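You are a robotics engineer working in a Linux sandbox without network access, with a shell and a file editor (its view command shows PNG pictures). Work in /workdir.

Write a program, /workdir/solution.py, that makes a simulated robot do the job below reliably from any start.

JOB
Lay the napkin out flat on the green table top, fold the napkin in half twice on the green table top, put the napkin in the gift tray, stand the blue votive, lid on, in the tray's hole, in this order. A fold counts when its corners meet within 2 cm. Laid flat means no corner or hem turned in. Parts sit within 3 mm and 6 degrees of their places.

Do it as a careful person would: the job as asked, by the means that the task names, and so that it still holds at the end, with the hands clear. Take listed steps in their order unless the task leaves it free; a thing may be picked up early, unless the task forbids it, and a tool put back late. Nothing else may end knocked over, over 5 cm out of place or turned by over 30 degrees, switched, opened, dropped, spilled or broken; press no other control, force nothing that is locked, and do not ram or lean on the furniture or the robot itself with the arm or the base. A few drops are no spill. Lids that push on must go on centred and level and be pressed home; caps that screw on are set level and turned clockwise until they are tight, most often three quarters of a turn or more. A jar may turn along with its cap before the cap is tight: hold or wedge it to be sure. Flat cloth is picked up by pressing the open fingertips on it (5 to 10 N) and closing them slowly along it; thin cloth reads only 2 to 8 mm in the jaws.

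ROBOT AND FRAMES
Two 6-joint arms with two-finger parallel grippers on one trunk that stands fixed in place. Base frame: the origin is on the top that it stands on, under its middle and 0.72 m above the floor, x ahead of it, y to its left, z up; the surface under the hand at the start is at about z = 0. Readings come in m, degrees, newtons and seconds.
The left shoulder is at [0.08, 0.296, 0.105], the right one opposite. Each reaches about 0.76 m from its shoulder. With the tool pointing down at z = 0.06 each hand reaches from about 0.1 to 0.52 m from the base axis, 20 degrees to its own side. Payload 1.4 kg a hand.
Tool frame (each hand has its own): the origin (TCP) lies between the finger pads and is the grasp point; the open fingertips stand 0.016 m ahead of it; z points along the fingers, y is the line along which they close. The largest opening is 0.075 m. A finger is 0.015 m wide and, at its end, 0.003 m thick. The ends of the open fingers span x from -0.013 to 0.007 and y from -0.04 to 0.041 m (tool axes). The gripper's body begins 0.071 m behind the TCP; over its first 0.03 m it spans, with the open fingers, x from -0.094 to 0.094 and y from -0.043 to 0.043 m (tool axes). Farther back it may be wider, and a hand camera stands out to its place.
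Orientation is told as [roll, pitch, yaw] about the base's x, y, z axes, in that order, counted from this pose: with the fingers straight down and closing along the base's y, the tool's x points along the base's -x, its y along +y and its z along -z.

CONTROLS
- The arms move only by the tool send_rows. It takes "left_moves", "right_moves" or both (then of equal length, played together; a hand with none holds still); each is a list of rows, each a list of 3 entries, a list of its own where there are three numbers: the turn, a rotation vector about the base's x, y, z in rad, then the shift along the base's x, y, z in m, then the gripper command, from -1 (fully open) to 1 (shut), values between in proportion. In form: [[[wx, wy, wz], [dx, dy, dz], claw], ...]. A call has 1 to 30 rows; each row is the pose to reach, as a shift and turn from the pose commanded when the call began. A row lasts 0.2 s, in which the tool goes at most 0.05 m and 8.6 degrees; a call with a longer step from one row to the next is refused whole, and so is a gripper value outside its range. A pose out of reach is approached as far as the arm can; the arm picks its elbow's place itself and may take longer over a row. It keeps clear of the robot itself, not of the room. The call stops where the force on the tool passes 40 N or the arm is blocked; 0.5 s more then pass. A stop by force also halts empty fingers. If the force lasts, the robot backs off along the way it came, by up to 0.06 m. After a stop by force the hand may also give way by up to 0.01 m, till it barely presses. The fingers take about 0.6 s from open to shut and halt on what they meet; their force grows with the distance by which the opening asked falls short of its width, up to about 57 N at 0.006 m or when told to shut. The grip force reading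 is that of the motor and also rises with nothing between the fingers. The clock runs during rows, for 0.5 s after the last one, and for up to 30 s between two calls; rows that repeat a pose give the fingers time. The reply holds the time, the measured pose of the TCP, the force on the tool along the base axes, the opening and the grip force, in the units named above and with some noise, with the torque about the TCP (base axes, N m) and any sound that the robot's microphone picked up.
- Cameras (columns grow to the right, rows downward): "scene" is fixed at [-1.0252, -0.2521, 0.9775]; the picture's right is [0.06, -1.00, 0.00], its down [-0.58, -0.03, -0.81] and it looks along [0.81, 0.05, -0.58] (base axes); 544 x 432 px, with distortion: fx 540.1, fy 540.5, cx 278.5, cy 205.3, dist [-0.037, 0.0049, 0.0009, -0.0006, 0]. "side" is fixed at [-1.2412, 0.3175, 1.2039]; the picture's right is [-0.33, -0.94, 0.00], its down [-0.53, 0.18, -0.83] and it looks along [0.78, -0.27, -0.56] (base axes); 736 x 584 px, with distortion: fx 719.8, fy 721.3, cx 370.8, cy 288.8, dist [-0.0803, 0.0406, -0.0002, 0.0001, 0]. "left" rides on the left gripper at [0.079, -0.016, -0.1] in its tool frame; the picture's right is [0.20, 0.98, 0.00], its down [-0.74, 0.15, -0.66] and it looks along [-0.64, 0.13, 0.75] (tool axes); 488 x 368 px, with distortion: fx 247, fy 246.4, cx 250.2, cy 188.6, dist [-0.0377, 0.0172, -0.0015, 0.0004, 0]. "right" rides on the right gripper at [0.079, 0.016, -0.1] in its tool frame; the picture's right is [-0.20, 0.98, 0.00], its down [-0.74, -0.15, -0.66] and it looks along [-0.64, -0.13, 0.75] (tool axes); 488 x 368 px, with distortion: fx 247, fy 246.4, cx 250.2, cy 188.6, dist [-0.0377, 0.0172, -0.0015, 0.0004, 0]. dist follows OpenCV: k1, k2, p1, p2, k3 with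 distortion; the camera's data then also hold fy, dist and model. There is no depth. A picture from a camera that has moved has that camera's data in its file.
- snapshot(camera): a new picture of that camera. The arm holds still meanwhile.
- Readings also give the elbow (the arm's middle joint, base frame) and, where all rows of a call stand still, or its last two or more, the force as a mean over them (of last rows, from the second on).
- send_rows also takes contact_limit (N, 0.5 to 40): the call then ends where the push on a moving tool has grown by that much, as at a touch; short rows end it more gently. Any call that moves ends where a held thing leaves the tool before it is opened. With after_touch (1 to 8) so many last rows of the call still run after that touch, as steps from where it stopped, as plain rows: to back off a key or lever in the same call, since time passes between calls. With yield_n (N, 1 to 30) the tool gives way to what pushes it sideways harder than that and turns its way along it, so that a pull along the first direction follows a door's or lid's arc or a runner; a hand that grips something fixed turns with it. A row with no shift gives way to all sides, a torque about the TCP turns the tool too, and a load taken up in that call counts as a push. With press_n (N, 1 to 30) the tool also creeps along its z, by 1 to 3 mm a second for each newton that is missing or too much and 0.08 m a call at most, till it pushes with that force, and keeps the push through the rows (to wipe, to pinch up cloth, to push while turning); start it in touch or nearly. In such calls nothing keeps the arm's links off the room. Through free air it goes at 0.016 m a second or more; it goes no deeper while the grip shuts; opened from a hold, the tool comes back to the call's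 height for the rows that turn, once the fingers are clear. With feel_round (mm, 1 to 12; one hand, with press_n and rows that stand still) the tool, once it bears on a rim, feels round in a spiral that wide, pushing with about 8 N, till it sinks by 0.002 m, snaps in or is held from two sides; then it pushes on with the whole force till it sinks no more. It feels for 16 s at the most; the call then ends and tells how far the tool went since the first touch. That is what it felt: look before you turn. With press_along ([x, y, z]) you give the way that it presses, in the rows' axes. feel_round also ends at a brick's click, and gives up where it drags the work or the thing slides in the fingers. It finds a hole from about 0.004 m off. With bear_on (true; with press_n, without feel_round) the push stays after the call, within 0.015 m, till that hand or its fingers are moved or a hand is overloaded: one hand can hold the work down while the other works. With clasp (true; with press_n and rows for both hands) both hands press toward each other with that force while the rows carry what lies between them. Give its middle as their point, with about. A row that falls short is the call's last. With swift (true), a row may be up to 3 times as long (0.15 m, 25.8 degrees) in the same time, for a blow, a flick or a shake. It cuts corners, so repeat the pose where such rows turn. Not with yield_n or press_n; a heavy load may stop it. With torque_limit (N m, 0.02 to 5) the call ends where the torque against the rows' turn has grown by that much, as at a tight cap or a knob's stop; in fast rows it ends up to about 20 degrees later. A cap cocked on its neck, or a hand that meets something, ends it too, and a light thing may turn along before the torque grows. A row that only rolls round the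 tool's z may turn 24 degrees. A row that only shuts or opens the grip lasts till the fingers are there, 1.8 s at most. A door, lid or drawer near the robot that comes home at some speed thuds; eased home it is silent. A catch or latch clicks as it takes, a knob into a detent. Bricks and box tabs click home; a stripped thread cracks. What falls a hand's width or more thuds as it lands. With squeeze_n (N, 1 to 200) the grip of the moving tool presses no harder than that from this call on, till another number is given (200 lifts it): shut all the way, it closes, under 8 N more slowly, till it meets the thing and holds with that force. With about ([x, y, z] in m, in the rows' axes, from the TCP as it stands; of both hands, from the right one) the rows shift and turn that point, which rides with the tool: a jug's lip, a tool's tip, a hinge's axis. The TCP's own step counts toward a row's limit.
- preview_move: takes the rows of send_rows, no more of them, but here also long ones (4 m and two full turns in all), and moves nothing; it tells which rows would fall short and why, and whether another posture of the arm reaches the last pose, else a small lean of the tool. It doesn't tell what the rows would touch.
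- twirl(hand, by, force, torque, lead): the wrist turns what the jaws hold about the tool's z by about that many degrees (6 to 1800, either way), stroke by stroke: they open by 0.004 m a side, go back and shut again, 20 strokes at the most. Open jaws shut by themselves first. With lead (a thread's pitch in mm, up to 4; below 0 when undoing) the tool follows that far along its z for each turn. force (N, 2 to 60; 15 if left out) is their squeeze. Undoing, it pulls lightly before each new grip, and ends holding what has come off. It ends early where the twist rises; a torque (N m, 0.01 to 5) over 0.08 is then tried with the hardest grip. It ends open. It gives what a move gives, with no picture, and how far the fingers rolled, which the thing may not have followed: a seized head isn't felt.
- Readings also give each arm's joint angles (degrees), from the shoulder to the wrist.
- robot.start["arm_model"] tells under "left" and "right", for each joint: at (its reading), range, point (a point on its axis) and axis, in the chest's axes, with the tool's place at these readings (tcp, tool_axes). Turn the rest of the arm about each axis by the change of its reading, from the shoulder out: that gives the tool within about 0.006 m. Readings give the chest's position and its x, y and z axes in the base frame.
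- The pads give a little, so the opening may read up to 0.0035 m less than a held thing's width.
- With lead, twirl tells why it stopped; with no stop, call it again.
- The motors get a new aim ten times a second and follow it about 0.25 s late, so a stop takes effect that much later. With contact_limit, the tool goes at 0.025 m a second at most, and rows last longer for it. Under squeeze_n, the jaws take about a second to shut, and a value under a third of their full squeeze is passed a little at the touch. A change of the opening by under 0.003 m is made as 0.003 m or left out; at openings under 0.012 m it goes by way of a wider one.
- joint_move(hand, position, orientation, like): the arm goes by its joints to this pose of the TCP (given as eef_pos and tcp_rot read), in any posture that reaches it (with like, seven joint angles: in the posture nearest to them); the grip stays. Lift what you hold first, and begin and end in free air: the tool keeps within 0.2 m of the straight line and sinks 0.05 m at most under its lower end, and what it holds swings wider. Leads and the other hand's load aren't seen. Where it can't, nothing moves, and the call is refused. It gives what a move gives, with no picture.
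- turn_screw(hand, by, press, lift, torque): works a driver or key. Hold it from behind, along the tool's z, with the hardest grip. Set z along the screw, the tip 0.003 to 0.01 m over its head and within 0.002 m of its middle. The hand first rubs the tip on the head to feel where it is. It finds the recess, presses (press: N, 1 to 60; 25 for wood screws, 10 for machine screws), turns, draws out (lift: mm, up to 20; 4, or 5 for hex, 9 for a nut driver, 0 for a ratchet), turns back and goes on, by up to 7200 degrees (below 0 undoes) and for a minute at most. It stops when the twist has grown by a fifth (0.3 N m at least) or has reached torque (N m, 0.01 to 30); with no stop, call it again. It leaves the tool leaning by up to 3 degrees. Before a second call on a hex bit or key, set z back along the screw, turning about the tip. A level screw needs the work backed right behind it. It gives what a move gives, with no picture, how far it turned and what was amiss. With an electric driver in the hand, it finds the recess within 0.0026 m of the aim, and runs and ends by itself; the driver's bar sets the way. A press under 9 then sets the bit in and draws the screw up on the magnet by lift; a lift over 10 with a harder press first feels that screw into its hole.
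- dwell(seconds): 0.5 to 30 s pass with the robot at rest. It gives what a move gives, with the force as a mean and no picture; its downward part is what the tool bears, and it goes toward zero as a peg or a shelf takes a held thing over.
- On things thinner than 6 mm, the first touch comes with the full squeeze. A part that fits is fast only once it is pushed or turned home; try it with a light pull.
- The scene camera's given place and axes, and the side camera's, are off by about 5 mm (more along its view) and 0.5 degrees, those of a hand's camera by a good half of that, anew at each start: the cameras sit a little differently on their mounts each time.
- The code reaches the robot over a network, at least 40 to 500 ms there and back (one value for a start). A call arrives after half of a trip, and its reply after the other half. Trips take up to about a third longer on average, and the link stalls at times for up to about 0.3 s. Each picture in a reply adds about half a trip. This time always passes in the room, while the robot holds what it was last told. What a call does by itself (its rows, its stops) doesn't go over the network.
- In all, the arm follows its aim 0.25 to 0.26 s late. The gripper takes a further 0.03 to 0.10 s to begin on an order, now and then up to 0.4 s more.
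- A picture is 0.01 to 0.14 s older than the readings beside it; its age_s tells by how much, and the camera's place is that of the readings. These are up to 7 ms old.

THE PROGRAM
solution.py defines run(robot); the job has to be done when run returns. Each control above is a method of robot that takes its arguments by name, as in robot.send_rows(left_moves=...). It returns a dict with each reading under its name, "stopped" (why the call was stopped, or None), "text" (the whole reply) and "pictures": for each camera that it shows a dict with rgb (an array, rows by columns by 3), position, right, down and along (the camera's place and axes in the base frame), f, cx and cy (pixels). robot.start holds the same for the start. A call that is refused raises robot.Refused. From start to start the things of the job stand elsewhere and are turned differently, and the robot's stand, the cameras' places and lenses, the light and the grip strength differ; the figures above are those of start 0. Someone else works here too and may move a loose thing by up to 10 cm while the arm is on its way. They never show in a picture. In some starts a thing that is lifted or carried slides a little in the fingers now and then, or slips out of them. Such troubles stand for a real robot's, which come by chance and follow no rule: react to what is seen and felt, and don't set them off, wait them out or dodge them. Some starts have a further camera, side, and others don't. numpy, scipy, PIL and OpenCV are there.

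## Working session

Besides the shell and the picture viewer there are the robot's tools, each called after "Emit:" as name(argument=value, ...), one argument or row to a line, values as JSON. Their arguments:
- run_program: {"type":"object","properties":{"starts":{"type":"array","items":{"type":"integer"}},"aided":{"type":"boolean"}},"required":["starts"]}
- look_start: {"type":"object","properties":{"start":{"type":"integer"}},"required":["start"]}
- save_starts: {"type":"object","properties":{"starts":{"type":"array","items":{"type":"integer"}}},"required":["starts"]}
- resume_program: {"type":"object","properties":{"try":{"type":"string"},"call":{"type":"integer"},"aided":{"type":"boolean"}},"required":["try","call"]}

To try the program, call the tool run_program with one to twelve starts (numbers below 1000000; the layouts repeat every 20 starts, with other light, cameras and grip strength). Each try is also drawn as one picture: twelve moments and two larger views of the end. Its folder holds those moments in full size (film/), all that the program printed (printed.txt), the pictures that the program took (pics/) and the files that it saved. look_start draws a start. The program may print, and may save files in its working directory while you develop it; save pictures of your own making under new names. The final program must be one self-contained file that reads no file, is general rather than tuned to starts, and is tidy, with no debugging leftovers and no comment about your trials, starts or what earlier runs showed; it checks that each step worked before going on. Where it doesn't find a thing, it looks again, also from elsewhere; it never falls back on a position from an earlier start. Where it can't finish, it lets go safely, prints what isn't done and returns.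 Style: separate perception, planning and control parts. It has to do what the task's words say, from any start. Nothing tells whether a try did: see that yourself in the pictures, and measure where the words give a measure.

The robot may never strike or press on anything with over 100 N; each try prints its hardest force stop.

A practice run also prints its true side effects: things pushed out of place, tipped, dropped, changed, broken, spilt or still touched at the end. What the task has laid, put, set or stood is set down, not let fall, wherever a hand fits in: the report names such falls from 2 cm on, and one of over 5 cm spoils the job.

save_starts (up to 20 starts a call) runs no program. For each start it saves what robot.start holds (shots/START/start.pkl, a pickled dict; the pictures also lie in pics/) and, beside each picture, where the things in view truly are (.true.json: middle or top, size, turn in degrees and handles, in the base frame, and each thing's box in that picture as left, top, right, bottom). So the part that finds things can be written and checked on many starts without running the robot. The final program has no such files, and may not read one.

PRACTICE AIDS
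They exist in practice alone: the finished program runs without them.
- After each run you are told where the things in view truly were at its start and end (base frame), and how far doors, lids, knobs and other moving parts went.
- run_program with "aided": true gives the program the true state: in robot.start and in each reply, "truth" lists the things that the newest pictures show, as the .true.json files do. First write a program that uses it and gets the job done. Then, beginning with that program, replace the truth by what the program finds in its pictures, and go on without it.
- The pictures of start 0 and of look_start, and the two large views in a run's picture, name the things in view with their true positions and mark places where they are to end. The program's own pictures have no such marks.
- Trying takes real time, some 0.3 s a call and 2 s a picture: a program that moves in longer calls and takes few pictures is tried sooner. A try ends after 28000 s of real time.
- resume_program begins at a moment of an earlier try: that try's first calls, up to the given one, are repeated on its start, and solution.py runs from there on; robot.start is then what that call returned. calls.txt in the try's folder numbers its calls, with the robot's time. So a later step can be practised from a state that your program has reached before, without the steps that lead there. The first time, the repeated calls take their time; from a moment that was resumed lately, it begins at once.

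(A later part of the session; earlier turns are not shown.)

```bash
cd /workdir && python lib/sv.py 056 111,112,114 4 0.9; for s in 111 112 114 116 117 118; do echo == $s; cut -c1-220 runs/056_start$s/log.txt | head -40; done
```

```text
== 111
SURVEY s0 t4 #4 views 2 area 0.25 [117, 219, 96, 244] 0.23 0.43O1:- 0.34W0:- 0.20O0:- 0.17O0:1
    true [[178, 25, 1], [277, -23, 6], [212, -122, 36], [228, -22, 38]] [110, 122, 101, 78] 151
SPREAD pp promise 0.53 width 0.257-0.372 trail -1 cost 3.53 [[234, -200], [182, 52]] askew [0, -15]
   pinch l t15 #9 [184, 16] lean -16 yaw -15 tip [189, 3, 5] 0.0019 OK
   pinch r t15 #9 [234, -162] lean 0 yaw -0 tip [230, -151, 1] 0.0016 OK
   stretch False [-7, 247, -1] [0.2, -0.8, 1.4] [0.1, 1.5, 1.7]
SURVEY s1 t39 #19 views 3 area 0.51 [260, 323, 280, 239] 0.49 0.94O0:1 0.23O1:- 0.02W0:2
    true [[292, 137, 5], [95, 22, 1], [334, -90, 9], [253, 41, 2]] [228, 264, 154, 104] 264
SPREAD pC promise 0.79 width 0.289-0.332 trail 1 cost 3.37 [[353, 153], [95, 24]] askew [-45, 15]
   moved left
   pinch l t43 #21 [320, 139] lean 24 yaw -108 tip [317, 151, 64] 0.0748 FAIL
   pinch r t43 #21 [124, 30] lean -8 yaw -32 tip [121, 20, 68] 0.0751 FAIL
 spread FAILED t43 #21
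SURVEY s2 t58 #28 views 3 area 0.50 [268, 345, 279, 238] 0.49 0.97O0:1 0.35O1:- 0.03W0:2
    true [[292, 137, 5], [95, 22, 1], [334, -90, 9], [253, 41, 2]] [228, 264, 154, 104] 264
SPREAD Cp promise 0.77 width 0.293-0.332 trail 1 cost 1.82 [[91, 21], [343, -128]] askew [0, 45]
   pinch l t70 #33 [118, 8] lean 0 yaw 39 tip [122, 9, 3] 0.0 FAIL
   pinch r t70 #33 [308, -120] lean 8 yaw 104 tip [304, -136, 2] 0.0016 FAIL
 spread FAILED t73 #34
SURVEY s3 t80 #40 views 3 area 0.51 [223, 340, 285, 245] 0.5 0.94O0:1 0.91O0:- 0.40W1:- 0.01W0:2
    true [[289, 137, 5], [97, 15, 1], [338, -92, 12], [254, 40, 2]] [228, 264, 157, 103] 264
SPREAD Cp promise 0.81 width 0.278-0.332 trail 1 cost 0.86 [[300, 192], [140, -36]] askew [0, -15]
   pinch l t90 #45 [287, 166] lean -16 yaw -46 tip [287, 156, 4] 0.0014 OK
   pinch r t90 #45 [167, -10] lean 0 yaw 130 tip [181, -2, 2] 0.0016 OK
   stretch False [-11, 219, 1] [0.6, -2.4, 1.3] [-1.2, 1.3, 1.2]
SURVEY s4 t113 #56 views 3 area 0.77 [306, 244, 283, 282] 0.74 0.86O1:2 0.29O0:-
    true [[78, 49, 27], [62, -144, 1], [242, -208, 1], [290, 18, 1]] [195, 191, 231, 216] 305
SPREAD CC promise 1.00 width 0.312-0.312 trail 1 cost 1.26 [[64, 71], [241, -210]] askew [15, 0]
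   pinch l t124 #61 [76, 45] lean 24 yaw 9 tip [63, 31, 5] 0.0051 OK
   pinch r t124 #61 [235, -180] lean 0 yaw 37 tip [225, -172, 2] 0.0019 OK
SURVEY s5 t145 #70 views 3 area 0.55 [199, 210, 242, 361] 0.53 0.53O0:2 0.10O1:0
    true [[112, 174, 31], [232, 2, 1], [61, -155, 1], [277, -13, 2]] [212, 232, 258, 251] 333
SPREAD pC promise 0.36 width 0.317-0.332 trail 1 cost 0.76 [[90, 159], [58, -156]] askew [-15, 0]
   pinch l t156 #75 [111, 129] lean 0 yaw -21 tip [110, 125, 3] 0.0016 OK
   pinch r t156 #75 [70, -127] lean 0 yaw 4 tip [68, -127, 3] 0.0019 OK
SURVEY s6 t176 #84 views 3 area 0.46 [198, 150, 229, 351] 0.45 0.91W0:3 0.64O1:2 0.21O1:-
    true [[141, 216, 1], [265, 66, 1], [63, -116, 1], [317, 54, 1]] [195, 272, 306, 239] 341
SPREAD CC promise 1.29 width 0.312-0.312 trail -1 cost 4.39 [[61, -114], [317, 54]] askew [-30, 0]
   pinch l t187 #89 [290, 42] lean -16 yaw -49 tip [287, 33, 3] 0.0011 OK
   pinch r t187 #89 [85, -96] lean -24 yaw 64 tip [103, -79, 8] 0.0019 OK
== 112
SURVEY s0 t4 #4 views 2 area 0.24 [98, 198, 121, 289] 0.22 0.29O1:1 0.23O0:- 0.21O0:-
    true [[196, 54, 1], [259, -29, 2], [159, -112, 31], [248, -25, 32]] [104, 133, 124, 100] 170
SPREAD pp promise 0.53 width 0.265-0.372 trail -1 cost 3.24 [[106, -175], [240, 54]] askew [15, -15]
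   pinch l t16 #9 [205, 40] lean -8 yaw -75 tip [196, 32, 2] 0.0021 OK
   pinch r t16 #9 [132, -148] lean 8 yaw -45 tip [131, -132, 4] 0.0021 OK
   stretch False [-14, 253, -1] [-0.1, -2.7, 0.9] [-0.9, 2.5, 2.3]
SURVEY s1 t42 #19 views 3 area 0.49 [188, 242, 248, 308] 0.48 0.90O0:1 0.59O0:0 0.21W1:-
    true [[300, 140, 22], [154, 15, 2], [342, -114, 14], [242, -14, 1]] [193, 228, 142, 166] 257
SPREAD Cp promise 0.79 width 0.295-0.332 trail 1 cost 3.24 [[151, 16], [356, -195]] askew [0, 0]
   pinch l t56 #25 [176, -3] lean 0 yaw 30 tip [179, -13, 2] 0.0017 OK
   pinch r t56 #25 [337, -164] lean -38 yaw 44 tip [336, -150, 7] 0.0021 OK
   go: fell short {'l': [223, 62, 331], 'r': [187, -144, 321]}
   through failed 0.0017 0.0019 [223, 62, 331] [187, -144, 321]
   go: fell short {'l': [166, -43, 50]}
   go: fell short {'l': [141, 59, 13]}
 spread FAILED t75 #32
SURVEY s2 t79 #36 views 2 area 0.17 [130, 134, 160, 131] 0.17 0.68O1:- 0.45O1:-
    true [[161, -134, 1], [133, -140, 1], [162, -135, 14], [173, -163, 4]] [29, 32, 32, 32] 46
SPREAD pp promise 0.50 width 0.203-0.372 trail -1 cost 6.24 [[86, -163], [289, -158]] askew [45, -15]
   ! send_rows 87.6  ["right hand out of reach, approached as far as the arm can: row 4 (row 4: the arm would meet the robot's body; short by 0.008 m and 0.0 degrees)"]
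   pinch l t91 #41 [252, -160] lean -16 yaw -75 tip [244, -170, 7] 0.0023 OK
   pinch r t91 #41 [119, -147] lean -31 yaw -15 tip [139, -140, 9] 0.0023 OK
   stretch True [-7, 148, -1] [0.0, 0.3, -1.8] [-0.1, 0.5, -1.6]
SURVEY s3 t119 #51 views 3 area 0.32 [167, 212, 159, 185] 0.32 0.98O0:- 0.56O1:- 0.20W1:-
    true [[238, 103, 5], [251, -97, 1], [311, -23, 15], [238, 53, 14]] [200, 96, 105, 51] 200
SPREAD CC promise 0.61 width 0.263-0.312 trail 1 cost 1.36 [[320, 142], [229, -105]] askew [0, 0]
   pinch l t130 #56 [325, 111] lean -31 yaw -31 tip [333, 97, 5] 0.0021 OK
   pinch r t130 #56 [231, -80] lean 0 yaw 19 tip [219, -78, 3] 0.0015 OK
   stretch False [5, 218, 1] [0.1, -2.2, 0.3] [0.8, 1.7, 1.9]
SURVEY s4 t152 #66 views 3 area 0.52 [272, 168, 215, 307] 0.5 0.67O1:2 0.62W0:0 0.37O0:- 0.27W0:-
    true [[120, 167, 1], [98, -101, 2], [314, 10, 2], [146, 107, 3]] [269, 243, 194, 65] 269
SPREAD CC promise 0.96 width 0.312-0.312 trail -1 cost 3.83 [[312, 10], [52, 174]] askew [0, 60]
   ! send_rows 158.7  ["left hand out of reach, approached as far as the arm can: row 1 (row 1: the arm would meet the robot's body; short by 0.007 m and 0.0 degrees)"]
   go: fell short {'l': [58, 151, 59], 'r': [292, 10, 52]}
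   pinch l t159 #70 [59, 145] lean 0 yaw -42 tip [58, 151, 59] 0.0615 FAIL
   pinch r t159 #70 [290, 27] lean -16 yaw 39 tip [292, 10, 52] 0.0626 FAIL
 spread FAILED t159 #70
SURVEY s5 t166 #76 views 3 area 0.52 [275, 169, 213, 311] 0.5 0.81W0:0 0.49O1:2 0.38O0:- 0.22W0:-
    true [[120, 167, 1], [98, -101, 2], [314, 10, 2], [146, 107, 3]] [269, 243, 194, 65] 269
SPREAD CC promise 0.79 width 0.249-0.312 trail -1 cost 2.98 [[312, 8], [123, 171]] askew [0, 0]
== 114
SURVEY s0 t4 #4 views 2 area 0.24 [108, 226, 94, 251] 0.22 0.55O1:1 0.28O1:- 0.21O1:-
    true [[105, 36, 1], [201, 16, 6], [183, -106, 37], [167, 19, 46]] [98, 127, 126, 78] 162
SPREAD pp promise 0.53 width 0.261-0.372 trail -1 cost 3.11 [[187, -178], [125, 76]] askew [0, -15]
   pinch l t15 #9 [117, 39] lean -8 yaw -15 tip [118, 30, 6] 0.0025 OK
   pinch r t15 #9 [182, -141] lean 8 yaw -0 tip [170, -131, 3] 0.0015 OK
   stretch False [-14, 243, 1] [0.6, -1.9, 1.7] [0.3, 1.7, 2.1]
SURVEY s1 t40 #19 views 3 area 0.32 [73, 301, 130, 309] 0.3 0.88O0:1 0.81O1:2 0.04O0:0
    true [[311, 179, 1], [271, 160, 3], [300, -145, 9], [290, 98, 1]] [44, 306, 243, 84] 324
SPREAD CC promise 1.46 width 0.312-0.312 trail 1 cost 1.27 [[271, 166], [299, -142]] askew [0, 0]
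   pinch l t51 #24 [282, 137] lean -16 yaw 0 tip [283, 130, 2] 0.0015 OK
   pinch r t51 #24 [309, -114] lean -24 yaw 19 tip [317, -108, 5] 0.0018 OK
SURVEY s2 t72 #33 views 3 area 0.80 [285, 291, 277, 270] 0.76 0.65O1:0 0.43O1:1 0.07O0:3 0.06O1:2
    true [[358, 155, 3], [79, 133, 1], [54, -128, 4], [341, -101, 16]] [280, 262, 289, 257] 415
SPREAD Cp promise 0.70 width 0.287-0.332 trail 1 cost 3.45 [[351, 156], [66, 113]] askew [-30, -15]
   pinch l t86 #39 [334, 134] lean 24 yaw -110 tip [328, 138, 1] 0.0 FAIL
   pinch r t86 #39 [103, 103] lean -31 yaw 84 tip [116, 122, 8] 0.0015 FAIL
 spread FAILED t90 #40
SURVEY s3 t104 #49 views 4 area 0.86 [279, 295, 291, 293] 0.82 0.83W1:0 0.21O1:1 0.06W0:3 0.05O1:2
    true [[362, 162, 3], [80, 151, 1], [58, -137, 4], [340, -100, 16]] [282, 289, 285, 263] 426
SPREAD Cp promise 0.48 width 0.295-0.332 trail 1 cost 4.66 [[359, 164], [66, 133]] askew [-30, 0]
   pinch l t118 #55 [335, 144] lean 31 yaw -117 tip [328, 143, 2] 0.0018 OK
   pinch r t118 #55 [102, 127] lean -38 yaw 96 tip [111, 136, 9] 0.0018 OK
   go: fell short {'l': [214, 65, 323], 'r': [207, -155, 323]}
   through failed 0.0018 0.0018 [214, 65, 323] [207, -155, 323]
   go: fell short {'l': [163, -41, 40]}
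   go: fell short {'l': [139, 64, 12]}
 spread FAILED t142 #62
SURVEY s4 t146 #66 views 2 area 0.22 [151, 155, 125, 145] 0.21 0.27O1:- 0.25W0:- 0.24O0:-
    true [[170, -198, 1], [138, -175, 13], [148, -153, 2], [234, -132, 1]] [41, 27, 89, 92] 105
SPREAD pp promise 0.50 width 0.205-0.372 trail -1 cost 5.41 [[265, -252], [129, -99]] askew [15, -15]
   pinch l t159 #71 [157, -125] lean 24 yaw 45 tip [156, -144, 7] 0.0015 OK
   pinch r t159 #71 [236, -232] lean -24 yaw 75 tip [232, -216, 8] 0.003 OK
   stretch True [10, 116, -8] [-0.7, -0.7, -2.6] [-0.4, 0.3, -2.4]
SURVEY s5 t186 #81 views 3 area 0.25 [145, 183, 135, 222] 0.23 0.68O1:- 0.51O0:1 0.29W1:-
    true [[298, 90, 1], [276, 79, 2], [274, -8, 1], [318, -33, 2]] [25, 87, 51, 125] 125
SPREAD pp promise 0.51 width 0.217-0.372 trail -1 cost 9.07 [[355, -112], [342, 105]] askew [30, -45]
   pinch l t199 #87 [328, 72] lean -38 yaw -45 tip [333, 48, 8] 0.0015 OK
   pinch r t199 #87 [350, -77] lean -45 yaw 30 tip [360, -53, 8] 0.003 OK
   go: fell short {'l': [195, 64, 322], 'r': [198, -62, 321]}
   through failed 0.0015 0.0027 [195, 64, 322] [198, -62, 321]
== 116
SURVEY s0 t7 #6 views 3 area 0.23 [108, 215, 90, 282] 0.23 0.61O0:1 0.52O0:- 0.38W1:-
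    true [[132, 90, 1], [229, 54, 4], [178, -69, 41], [212, 37, 27]] [104, 138, 112, 99] 166
SPREAD pp promise 0.53 width 0.264-0.372 trail -1 cost 2.86 [[168, -144], [166, 120]] askew [0, -15]
   pinch l t18 #11 [147, 88] lean -8 yaw -35 tip [144, 76, 5] 0.0066 OK
   pinch r t18 #11 [180, -108] lean 8 yaw -20 tip [172, -96, 3] 0.007 OK
   stretch True [-21, 224, -3] [-1.4, -4.4, -3.4] [1.4, 5.0, 2.6]
   ! send_rows 24.3  ['right hand out of reach, approached as far as the arm can: row 2 (row 2: joint 4 at its end (1 is at the shoulder); short by 0.019 m and 2.0 degrees)']
   go: fell short {'l': [152, 111, 337], 'r': [186, -110, 336]}
   through failed 0.0024 0.0074 [152, 111, 337] [186, -110, 336]
   ! send_rows 26.8 stopped in row 10 (right hand): the held thing left the tool; the commanded pose is now the measured one []
   go: stopped in row 10 (right hand): the held thing left the tool {'l': [137, 119, 42]}
 spread FAILED t37 #19
SURVEY s1 t41 #23 views 2 area 0.24 [92, 274, 70, 293] 0.23 0.79O0:2 0.52O1:- 0.28W1:-
    true [[91, 131, 1], [164, 2, 1], [280, -96, 1], [215, -4, 1]] [148, 152, 113, 183] 295
SPREAD pp promise 0.56 width 0.312-0.372 trail -1 cost 2.93 [[275, -98], [78, 160]] askew [0, -15]
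   pinch l t53 #28 [101, 132] lean 0 yaw 25 tip [103, 122, 4] 0.0018 FAIL
   pinch r t53 #28 [246, -75] lean 0 yaw 40 tip [234, -76, 4] 0.0 FAIL
 spread FAILED t57 #29
SURVEY s2 t64 #35 views 3 area 0.25 [90, 269, 88, 298] 0.24 0.90O1:2 0.47O0:- 0.29O0:- 0.28W0:- 0.21O0:-
    true [[87, 135, 1], [164, -1, 1], [276, -98, 1], [218, -2, 1]] [156, 148, 112, 190] 300
SPREAD pp promise 0.55 width 0.302-0.372 trail -1 cost 3.55 [[213, -114], [94, 164]] askew [15, 0]
   pinch l t75 #40 [106, 130] lean 0 yaw -0 tip [101, 127, 5] 0.0022 OK
   pinch r t75 #40 [216, -78] lean 0 yaw 15 tip [212, -70, 5] 0.0014 OK
   stretch False [14, 249, 0] [0.7, -0.8, 0.2] [0.7, 1.8, 2.6]
SURVEY s3 t99 #50 views 3 area 0.63 [191, 310, 269, 267] 0.58 0.83O1:2 0.36O0:-
    true [[357, 151, 10], [156, 115, 3], [293, -130, 1], [299, -22, 1]] [204, 281, 108, 183] 288
SPREAD pp promise 0.34 width 0.312-0.372 trail -1 cost 4.65 [[284, -127], [359, 208]] askew [0, 0]
   pinch l t111 #55 [357, 170] lean -38 yaw -0 tip [366, 158, 6] 0.0018 OK
   pinch r t111 #55 [280, -90] lean -16 yaw -0 tip [286, -89, 4] 0.0018 OK
SURVEY s4 t133 #64 views 3 area 0.53 [221, 395, 142, 344] 0.5 0.92O1:2 0.81O0:1 0.53W0:0
    true [[274, 206, 1], [178, 56, 3], [316, -203, 2], [162, -71, 1]] [178, 293, 203, 299] 411
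SPREAD CC promise 1.18 width 0.293-0.312 trail 1 cost 1.23 [[178, 55], [316, -203]] askew [0, 0]
   pinch l t145 #69 [202, 39] lean 0 yaw 30 tip [198, 36, 3] 0.0 FAIL
   pinch r t145 #69 [309, -176] lean -24 yaw 38 tip [310, -161, 6] 0.0018 FAIL
 spread FAILED t149 #70
SURVEY s5 t154 #74 views 2 area 0.53 [211, 376, 141, 373] 0.51 0.94O0:1 0.74O1:2 0.36W0:0 0.12O0:3
    true [[276, 207, 1], [177, 51, 3], [317, -196, 1], [163, -75, 1]] [185, 284, 196, 304] 405
SPREAD CC promise 0.88 width 0.312-0.312 trail 1 cost 1.33 [[176, 49], [317, -197]] askew [0, 0]
   pinch l t165 #79 [201, 34] lean 0 yaw 31 tip [203, 30, 4] 0.0014 OK
   pinch r t165 #79 [309, -170] lean -24 yaw 41 tip [311, -159, 5] 0.0074 OK
== 117
SURVEY s0 t4 #4 views 2 area 0.27 [209, 167, 188, 187] 0.25 0.77O1:1 0.62O1:2 0.30O0:- 0.09W0:3
    true [[198, 92, 1], [278, 22, 2], [113, -70, 1], [294, -2, 16]] [106, 189, 194, 135] 193
SPREAD pp promise 0.53 width 0.259-0.372 trail -1 cost 2.97 [[143, -144], [239, 97]] askew [15, 0]
   pinch l t15 #9 [222, 64] lean 8 yaw -20 tip [205, 58, 4] 0.0036 OK
   pinch r t15 #9 [151, -107] lean -8 yaw -5 tip [154, -99, 4] 0.0023 OK
   stretch True [8, 196, -1] [-0.3, -0.9, -1.0] [-0.4, 0.5, -1.9]
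SURVEY s1 t39 #19 views 3 area 0.28 [79, 280, 126, 295] 0.26 0.93O1:2 0.77O0:1 0.30W1:- 0.25O1:-
    true [[319, 141, 1], [266, 108, 3], [302, -112, 1], [379, 21, 1]] [62, 223, 154, 134] 254
SPREAD pp promise 0.54 width 0.273-0.372 trail -1 cost 6.40 [[370, -144], [269, 110]] askew [0, -15]
   pinch l t51 #24 [293, 83] lean -16 yaw 25 tip [299, 79, 4] 0.0019 OK
   pinch r t51 #24 [349, -113] lean -45 yaw 40 tip [352, -98, 7] 0.0022 OK
   go: fell short {'l': [210, 90, 330], 'r': [196, -97, 319]}
   through failed 0.0019 0.0021 [210, 90, 330] [196, -97, 319]
   go: fell short {'l': [145, 66, 17]}
   go: fell short {'l': [139, 88, 14]}
 spread FAILED t70 #31
SURVEY s2 t74 #35 views 2 area 0.17 [154, 159, 155, 66] 0.18 0.94W0:3 0.41O1:- 0.35W1:- 0.22O1:-
    true [[199, 4, 13], [180, -53, 1], [89, -86, 1], [231, -154, 30]] [61, 97, 160, 162] 161
STREAK left
   pinch l t87 #40 [118, -91] lean 0 yaw -90 tip [130, -88, 6] 0.0032 OK
 streak done True t95 #42
SURVEY s3 t101 #45 views 2 area 0.26 [106, 287, 87, 267] 0.24 0.83W0:3 0.77O1:- 0.13W0:2
    true [[256, -82, 1], [196, 63, 2], [211, 178, 1], [175, -58, 20]] [157, 116, 239, 87] 264
SPREAD pp promise 0.55 width 0.301-0.372 trail -1 cost 2.65 [[221, -114], [248, 186]] askew [0, 0]
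   pinch l t111 #50 [234, 151] lean 0 yaw -20 tip [232, 138, 3] 0.0022 OK
   pinch r t111 #50 [234, -79] lean 0 yaw -20 tip [235, -65, 3] 0.0054 OK
   stretch False [-6, 242, 0] [-0.2, -2.1, 1.9] [1.5, 0.6, 3.6]
SURVEY s4 t135 #60 views 3 area 0.44 [189, 377, 209, 276] 0.42 0.71O1:1 0.38O1:2 0.38O0:-
    true [[374, -144, 4], [181, 3, 1], [309, 188, 1], [264, -59, 4]] [243, 225, 251, 139] 338
SPREAD pC promise 0.63 width 0.254-0.332 trail 1 cost 3.00 [[353, 185], [180, -1]] askew [-15, 0]
   pinch l t146 #65 [326, 159] lean -38 yaw -58 tip [321, 148, 7] 0.0019 OK
   pinch r t146 #65 [207, 13] lean 0 yaw -38 tip [205, 14, 3] 0.0016 OK
   go: fell short {'l': [187, 128, 324], 'r': [227, -50, 329]}
   through failed 0.0019 0.0016 [187, 128, 324] [227, -50, 329]
   go: fell short {'l': [171, 39, 35]}
   go: fell short {'l': [141, 125, 14]}
 spread FAILED t165 #72
SURVEY s5 t168 #76 views 2 area 0.20 [135, 121, 204, 125] 0.21 0.95O1:- 0.64O0:1 0.29W0:-
    true [[197, -56, 1], [121, -35, 1], [170, -75, 15], [248, 20, 1]] [79, 65, 124, 92] 138
SPREAD Cp promise 0.54 width 0.211-0.332 trail 1 cost 3.28 [[320, 6], [113, -39]] askew [15, 15]
== 118
SURVEY s0 t5 #4 views 2 area 0.22 [125, 202, 78, 264] 0.21 0.21W0:- 0.13O1:1
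    true [[184, 88, 1], [266, 24, 11], [190, -61, 37], [212, 29, 38]] [104, 117, 93, 75] 149
SPREAD pp promise 0.52 width 0.242-0.372 trail -1 cost 3.04 [[179, -135], [234, 101]] askew [0, -15]
   pinch l t18 #9 [206, 76] lean -8 yaw -55 tip [200, 65, 4] 0.0062 OK
   pinch r t18 #9 [197, -102] lean 8 yaw -40 tip [196, -88, 3] 0.0032 OK
   stretch True [-21, 210, -2] [1.2, -1.4, 0.4] [0.1, 1.3, -1.8]
SURVEY s1 t44 #19 views 3 area 0.38 [79, 318, 173, 389] 0.37 0.91O1:2 0.78O0:1 0.09W0:0
    true [[310, 177, 9], [238, 115, 1], [266, -183, 1], [246, 10, 3]] [95, 299, 194, 179] 363
SPREAD CC promise 1.32 width 0.297-0.312 trail 1 cost 0.61 [[236, 117], [263, -178]] askew [0, 0]
   pinch l t55 #24 [251, 90] lean -8 yaw 1 tip [249, 86, 2] 0.0016 OK
   pinch r t55 #24 [271, -150] lean -16 yaw 4 tip [272, -143, 3] 0.0011 OK
   through failed 0.0016 0.0 [220, 106, 330] [206, -106, 330]
 spread FAILED t70 #30
SURVEY s2 t74 #34 views 2 area 0.26 [193, 148, 186, 124] 0.26 0.41W0:- 0.32O1:- 0.18W0:1
    true [[154, 119, 1], [129, 120, 1], [178, 127, 1], [228, 22, 1]] [25, 49, 116, 122] 139
SPREAD pp promise 0.51 width 0.225-0.372 trail -1 cost 5.92 [[345, 67], [126, 117]] askew [0, -60]
   pinch l t88 #39 [150, 90] lean -24 yaw 0 tip [170, 73, 6] 0.0016 OK
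   pinch r t88 #39 [310, 79] lean -24 yaw 60 tip [304, 101, 5] 0.0024 OK
   stretch True [-13, 216, 5] [-0.3, -1.7, -2.7] [-0.1, 1.2, -2.2]
SURVEY s3 t117 #49 views 3 area 0.51 [137, 302, 293, 214] 0.48 0.99O1:2 0.72W0:- 0.64O1:- 0.03W0:1
    true [[253, -118, 8], [336, 116, 1], [125, -36, 1], [237, -148, 1]] [248, 260, 158, 35] 282
SPREAD pC promise 0.90 width 0.280-0.332 trail 1 cost 4.23 [[358, 119], [122, -31]] askew [15, 15]
   pinch l t128 #54 [336, 89] lean -38 yaw -43 tip [338, 74, 6] 0.0027 OK
   pinch r t128 #54 [151, -28] lean 0 yaw -41 tip [155, -26, 2] 0.0019 OK
   stretch True [-19, 205, -5] [0.3, -0.5, -2.0] [-0.9, 0.0, -2.0]
SURVEY s4 t155 #64 views 3 area 0.78 [280, 276, 297, 255] 0.76 0.97O1:2 0.79W0:3 0.66W1:0 0.57O0:-
    true [[301, 192, 1], [55, 103, 3], [54, -111, 2], [324, -91, 1]] [262, 214, 271, 284] 391
SPREAD CC promise 1.07 width 0.285-0.312 trail 1 cost 1.48 [[304, 197], [26, 135]] askew [-15, 15]
   pinch l t168 #69 [282, 177] lean 0 yaw -99 tip [274, 180, 0] 0.0019 OK
   pinch r t168 #69 [54, 125] lean -24 yaw 117 tip [65, 130, 8] 0.0016 OK
   stretch False [-7, 231, 4] [0.0, 0.5, -0.3] [-0.1, 1.2, 1.0]
   go: fell short {'l': [85, 109, 5], 'r': [107, -118, 7]}
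   through failed 0.0019 0.0016 [85, 109, 5] [107, -118, 7]
 spread FAILED t186 #74
SURVEY s5 t206 #82 views 3 area 0.73 [230, 311, 258, 258] 0.69 0.92O1:2 0.71W0:3 0.38O1:0
    true [[74, 130, 5], [106, -133, 10], [285, -218, 2], [342, 86, 1]] [265, 198, 309, 272] 407
SPREAD CC promise 1.45 width 0.312-0.312 trail -1 cost 4.05 [[281, -217], [340, 87]] askew [15, 0]
   pinch l t218 #87 [326, 61] lean -24 yaw -2 tip [340, 49, 4] 0.0022 OK
   pinch r t218 #87 [281, -185] lean -16 yaw -7 tip [288, -177, 4] 0.0022 OK
SURVEY s6 t241 #96 views 3 area 0.93 [280, 314, 302, 306] 0.89 0.65O1:2 0.42O1:0 0.36W0:3
```

```bash
cd /workdir && cat src/c_motion.py && cat src/j_grip.py
```

```text
class Move:
    """A goal for one hand: fingertip place, tool axes and opening; what is left out stays."""

    def __init__(self, point=None, axes=None, opening=None):
        self.point = None if point is None else np.asarray(point, float)
        self.axes, self.opening = axes, opening


class Motion:
    """Turns goals into rows, sends them and keeps track of what is commanded."""

    ROW_SHIFT, ROW_TURN, CALL_ROWS = 0.046, np.radians(8.2), 30

    def __init__(self, robot, model):
        self.robot = robot
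        self.reply = robot.start
        chest = np.array(robot.start["chest position"])
        self.arms = {h: Arm(model[h], chest) for h in HANDS}
        self.commanded = {h: self.read_joints(h) for h in HANDS}
        self.opening = {h: FULL_OPENING for h in HANDS}

    def reading(self, hand, name):
        return np.array(self.reply[f"{hand}_{name}"], float)

    def read_joints(self, hand):
        """The joint readings, refined by the TCP's reading, which has the finer steps."""
        chain = self.arms[hand].chain
        q = np.radians(self.reading(hand, "joint angles")[JOINTS])
        position, _, points, spins, _ = chain.state(q)
        J = np.cross(spins, position - points).T
        return q + J.T @ np.linalg.solve(J @ J.T + 0.005 * np.eye(3), self.reading(hand, "eef_pos") - position)

    def joints(self, hand):
        return self.read_joints(hand) + self.arms[hand].offset

    def aimed_joints(self, hand):
        return self.commanded[hand] + self.arms[hand].offset

    def tip(self, hand):
        return self.arms[hand].tip(self.joints(hand))

    def aim(self, hand):
        return self.arms[hand].tip(self.aimed_joints(hand))

    def balls(self, hand):
        return self.arms[hand].balls(self.aimed_joints(hand))

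    def plan(self, goals, speed=0.18, least_rows=1, start=None):
        """Rows (true joint angles, opening) for each hand along straight legs through its goals,
        and the worst miss on the way."""
        goals = {h: g if isinstance(g, list) else [g] for h, g in goals.items()}
        latest = {h: self.aimed_joints(h) for h in HANDS} | (start or {})
        paths = {h: [(latest[h], self.opening[h])] for h in goals}
        wanted = {h: self.arms[h].tip(latest[h]) for h in goals}
        worst = 0.0
        for leg in range(max(len(g) for g in goals.values())):
            legs, count = {}, least_rows
            for hand, moves in goals.items():
                move = moves[leg] if leg < len(moves) else Move()
                point, axes = wanted[hand]
                end = (point if move.point is None else move.point, axes if move.axes is None else move.axes)
                axes_at, angle = self._swing(self.arms[hand], point, axes, *end)
                opening = paths[hand][-1][1]
                legs[hand] = (point, end[0], axes_at, opening, opening if move.opening is None else move.opening)
                count = max(count, np.linalg.norm(end[0] - point) / (0.2 * speed), 1.05 * angle / self.ROW_TURN)
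                wanted[hand] = end
            count = int(np.ceil(count - 1e-6))
            for share in np.arange(1, count + 1) / count:
                row = {}
                for hand, (a, b, axes_at, open_a, open_b) in legs.items():
                    neighbour = self.arms[OTHER[hand]].balls(latest[OTHER[hand]])
                    latest[hand], miss = self.arms[hand].follow(a + (b - a) * share, axes_at(share), latest[hand], neighbour)
                    row[hand] = (latest[hand], open_a + (open_b - open_a) * share)
                    worst = max(worst, miss)
                self._append(paths, row)
        return {h: p[1:] for h, p in paths.items()}, worst

    @staticmethod
    def _swing(arm, start, start_axes, end, end_axes):
        """The tool's axes along a leg, turning the way that the wrist's roll allows, and the angle."""
        def split(point, axes):
            tilt = unit(np.cross(-UP, axes[:, 2])) * np.arccos(np.clip(-axes[2, 2], -1, 1))
            facing = arm.facing(point)
            return tilt, facing + wrap(yaw_of(axes) - facing)
        (tilt_a, yaw_a), (tilt_b, yaw_b) = split(start, start_axes), split(end, end_axes)

        def axes_at(share):
            return turn(tilt_a + (tilt_b - tilt_a) * share) @ tool_axes(yaw_a + (yaw_b - yaw_a) * share)
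        return axes_at, float(np.hypot(np.linalg.norm(tilt_b - tilt_a), yaw_b - yaw_a))

    def _append(self, paths, row):
        """Adds a row, in as many parts as the limits on one step ask for."""
        for parts in range(1, 200):
            shares = np.linspace(0, 1, parts + 1)
            steps = {h: np.array([paths[h][-1][0] + (q - paths[h][-1][0]) * s for s in shares]) for h, (q, _) in row.items()}
            poses = [self.arms[h].read_pose(steps[h]) for h in row]
            if all(np.linalg.norm(np.diff(p, axis=0), axis=1).max() <= self.ROW_SHIFT
                   and np.linalg.norm(turn_vector(r[1:] @ np.swapaxes(r[:-1], 1, 2)), axis=1).max() <= self.ROW_TURN
                   for p, r in poses):
                break
        for hand, (_, opening) in row.items():
            before = paths[hand][-1][1]
            paths[hand] += list(zip(steps[hand][1:], before + (opening - before) * shares[1:]))

    def play(self, paths, rest=0, **options):
        """Sends the rows; returns why they were stopped, or None."""
        paths = {h: p + [p[-1]] * rest for h, p in paths.items()}
        for first in range(0, len(next(iter(paths.values()))), self.CALL_ROWS):
            rows, part = {}, {h: p[first:first + self.CALL_ROWS] for h, p in paths.items()}
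            for hand, path in part.items():
                arm = self.arms[hand]
                p0, r0 = arm.chain.pose(self.commanded[hand])
                poses = [(*arm.read_pose(q), opening) for q, opening in path]
                rows[f"{hand}_moves"] = [[turn_vector(r @ r0.T).tolist(), (p - p0).tolist(), claw_for(opening)]
                                         for p, r, opening in poses]
            self.reply = self.robot.send_rows(**rows, **options)
            stopped = self.reply["stopped"]
            for hand, path in part.items():
                self.commanded[hand] = path[-1][0] - self.arms[hand].offset
                self.opening[hand] = path[-1][1]
                if "press_n" not in options and not stopped and self._astray(hand):
                    stopped = "fell short"
            if stopped or "press_n" in options:
                self.commanded.update({h: self.read_joints(h) for h in part})
            if stopped:
                return stopped
        return None

    def _astray(self, hand):
        (point, axes), (aim, aim_axes) = self.tip(hand), self.aim(hand)
        return np.linalg.norm(point - aim) > 0.018 or np.linalg.norm(turn_vector(axes @ aim_axes.T)) > 0.1

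    def go(self, goals, speed=0.18, least_rows=1, **options):
        """Moves the fingertips along straight legs."""
        paths, miss = self.plan(goals, speed, least_rows)
        return "out of reach" if miss > 0.015 else self.play(paths, **options)

    def travel(self, postures, opening=None, floor=0.085):
        """Moves hands through free air to postures, by a new way if they are held up. Returns why they did not get there."""
        for berths in ((0.035, 0.012), (0.05, 0.035, 0.012)):
            stopped = self._travel(postures, opening, floor, berths)
            if stopped != "fell short":
                break
        return stopped

    def _travel(self, postures, opening, floor, berths):
        """The hands rise first if they are low, and move at the same time where that is safe."""
        low = {h: Move(at_height(self.aim(h)[0], floor + 0.01)) for h in postures if self.aim(h)[0][2] < floor}
        rises = self.plan(low, speed=0.22)[0] if low else {}
        latest = {h: rises[h][-1][0] if h in rises else self.aimed_joints(h) for h in HANDS}
        for berth, order in itertools.product(berths, itertools.permutations(postures)):
            paths = self._in_turn(order, dict(latest), postures, opening, floor, berth)
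            if paths:
                break
        else:
            return "no way"
        if len(paths) == 2:
            (first, lead), (second, follow) = paths.items()
            for delay in range(0, len(lead) + 2, 2):
                paths = self._padded({first: lead, second: follow[:1] * delay + follow})
                q, others = (np.array([row[0] for row in paths[h]]) for h in (first, second))
                room = self.arms[first].room_beside(q, self.arms[second].balls(others))
                if room.min() > min(room[0], room[-1], berth) - 0.003:
                    break
        count = len(next(iter(rises.values()), []))
        return self.play({h: rises.get(h, path[:1] * count) + path[1:] for h, path in paths.items()}, rest=1)

    def _in_turn(self, order, latest, postures, opening, floor, berth):
        """The rows by which the hands reach their postures one after the other; None if there is no way."""
        paths = {h: [(latest[h], self.opening[h])] for h in order}
        for hand in order:
            neighbour = self.arms[OTHER[hand]].balls(latest[OTHER[hand]])
            route = self.arms[hand].route(latest[hand], postures[hand], neighbour, floor, berth)
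            if route is None:
                return None
            for via in route:
                self._append(paths, {hand: (via, self.opening[hand] if opening is None else opening)})
            latest[hand] = postures[hand]
        return paths

    @staticmethod
    def _padded(paths):
        count = max(len(path) for path in paths.values())
        return {h: path + path[-1:] * (count - len(path)) for h, path in paths.items()}
YAWS = np.radians(np.arange(0, 360, 15))


class Pinch:
    """How a hand pinches up cloth: it comes down at `place` and shifts by `gather` while it shuts.
    `corner` is the corner of the cloth that it is aimed at, if any."""

    def __init__(self, place, axes, opening, gather=(0.0, 0.0), corner=None):
        self.place, self.axes, self.opening = np.array(place[:2]), axes, opening
        self.gather, self.corner = np.array(gather), corner


class Hold:
    """A place to pinch the cloth: the point where two edges meet, and the direction half way between them.
    The cloth will be pulled taut from there along `line`; `care` tells how much it matters to close along that."""

    OPENING = 0.036

    def __init__(self, point, inward, line, care=0.0, margin=0.014, corner=None):
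        self.point, self.inward, self.line = np.array(point[:2]), inward, line
        self.care, self.margin, self.corner = care, margin, corner
        self.normals = np.array([heading(inward - np.pi / 4), heading(inward + np.pi / 4)])

    @classmethod
    def at_corner(cls, corner, side):
        return cls(corner.point, bearing(corner.inward), bearing(corner.sides[side]), 2.5, 0.009, corner)

    def moved(self, point, angle):
        return Hold(point, self.inward + angle, self.line + angle, 0.0, self.margin)

    def gather(self, yaw):
        """How the hand moves while it shuts, so that neither finger pulls at the rest of the cloth."""
        closing = np.stack([-np.sin(yaw), np.cos(yaw)], -1)
        return self.OPENING / 2 * np.abs(closing @ self.normals.T) @ self.normals

    def open_place(self, yaw):
        return self.point + self.margin * self.normals.sum(0) + self.gather(yaw)

    def pinch(self, axes):
        yaw = yaw_of(axes)
        return Pinch(self.open_place(yaw), axes, self.OPENING, self.gather(yaw), self.corner)


class Grips:
    """The postures in which a hand has both fingertips on the table at a hold, cheapest first."""

    LEANS = np.radians([0, 8, -8, 16, -16, 24, -24, 31, -31, 38, -38, 45, -45])

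    def __init__(self, arm, hold):
        self.yaws = YAWS + hold.line
        index, leans = (x.ravel() for x in np.meshgrid(np.arange(len(YAWS)), self.LEANS))
        axes = turn(self.yaws[index, None] * UP) @ TOOL_DOWN @ turn(leans[:, None] * [0.0, 1.0, 0.0])
        q, reached = arm.reach(np.c_[hold.open_place(self.yaws[index]), np.full(len(index), 0.004)], axes)
        clearance = arm.clearance(q, None)
        costs = (leans / np.radians(28)) ** 2 + hold.care * np.cos(YAWS[index]) ** 2
        costs += 0.3 * (q[:, 5] / np.radians(100)) ** 4 + 40 * np.maximum(0.01 - clearance, 0)
        order = [i for i in np.argsort(costs) if reached[i] and clearance[i] > 0.001]
        self.q, self.axes, self.index, self.costs = q[order], axes[order], index[order], costs[order]


def paired_grips(arms, grips):
    """For each two yaws (left, right): the least cost of grips that leave room between the arms, and these grips."""
    left, right, count = grips["left"], grips["right"], len(YAWS)
    costs, choice = np.full((count, count), np.inf), np.zeros((count, count, 2), int)
    if len(left.q) and len(right.q):
        radii, a, b = arms["left"].chain.ball_radius, arms["left"].balls(left.q), arms["right"].balls(right.q)
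        apart = cdist(a.reshape(-1, 3), b.reshape(-1, 3)).reshape(len(a), len(radii), len(b), len(radii))
        room = (apart - radii[:, None, None] - radii).min((1, 3)) - Arm.NEIGHBOUR_MARGIN - 0.02
        total = np.where(room > 0, left.costs[:, None] + right.costs + 15 * np.maximum(0.02 - room, 0), np.inf)
        i, j = np.unravel_index(np.argsort(-total, axis=None), total.shape)
        costs[left.index[i], right.index[j]], choice[left.index[i], right.index[j]] = total[i, j], np.c_[i, j]
    return costs, choice


class Carry:
    """Pinches that take the cloth at `holds` and lay it down at `goals`, each hand turning with it.
    `cost` is infinite if there are none."""

    TWIST_COST = 0.4        # for a hand that turns one step more or less than the cloth

    def __init__(self, arms, holds, goals):
        self.turns = {h: goals[h].line - holds[h].line for h in HANDS}
        take, lay = ({h: Grips(arms[h], places[h]) for h in HANDS} for places in (holds, goals))
        (take_costs, take_choice), (lay_costs, lay_choice) = paired_grips(arms, take), paired_grips(arms, lay)
        for axis, hand in enumerate(HANDS):
            start, end = arms[hand].facing(holds[hand].point), arms[hand].facing(goals[hand].point)
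            wound_up = np.abs(wrap(take[hand].yaws - start) + self.turns[hand] + start - end) > np.radians(170)
            np.moveaxis(take_costs, axis, 0)[wound_up] = np.inf
        twists = list(itertools.product((0, -1, 1, -2, 2), repeat=2))
        totals = np.array([take_costs + np.roll(lay_costs, np.negative(t), (0, 1)) + self.TWIST_COST * np.dot(t, t)
                           for t in twists])
        twist, *first = np.unravel_index(np.argmin(totals), totals.shape)
        self.cost = float(totals.min())
        if np.isfinite(self.cost):
            last = (np.array(first) + twists[twist]) % len(YAWS)
            self.take = {h: holds[h].pinch(take[h].axes[i]) for h, i in zip(HANDS, take_choice[tuple(first)])}
            self.lay = {h: goals[h].pinch(lay[h].axes[i]) for h, i in zip(HANDS, lay_choice[tuple(last)])}
```

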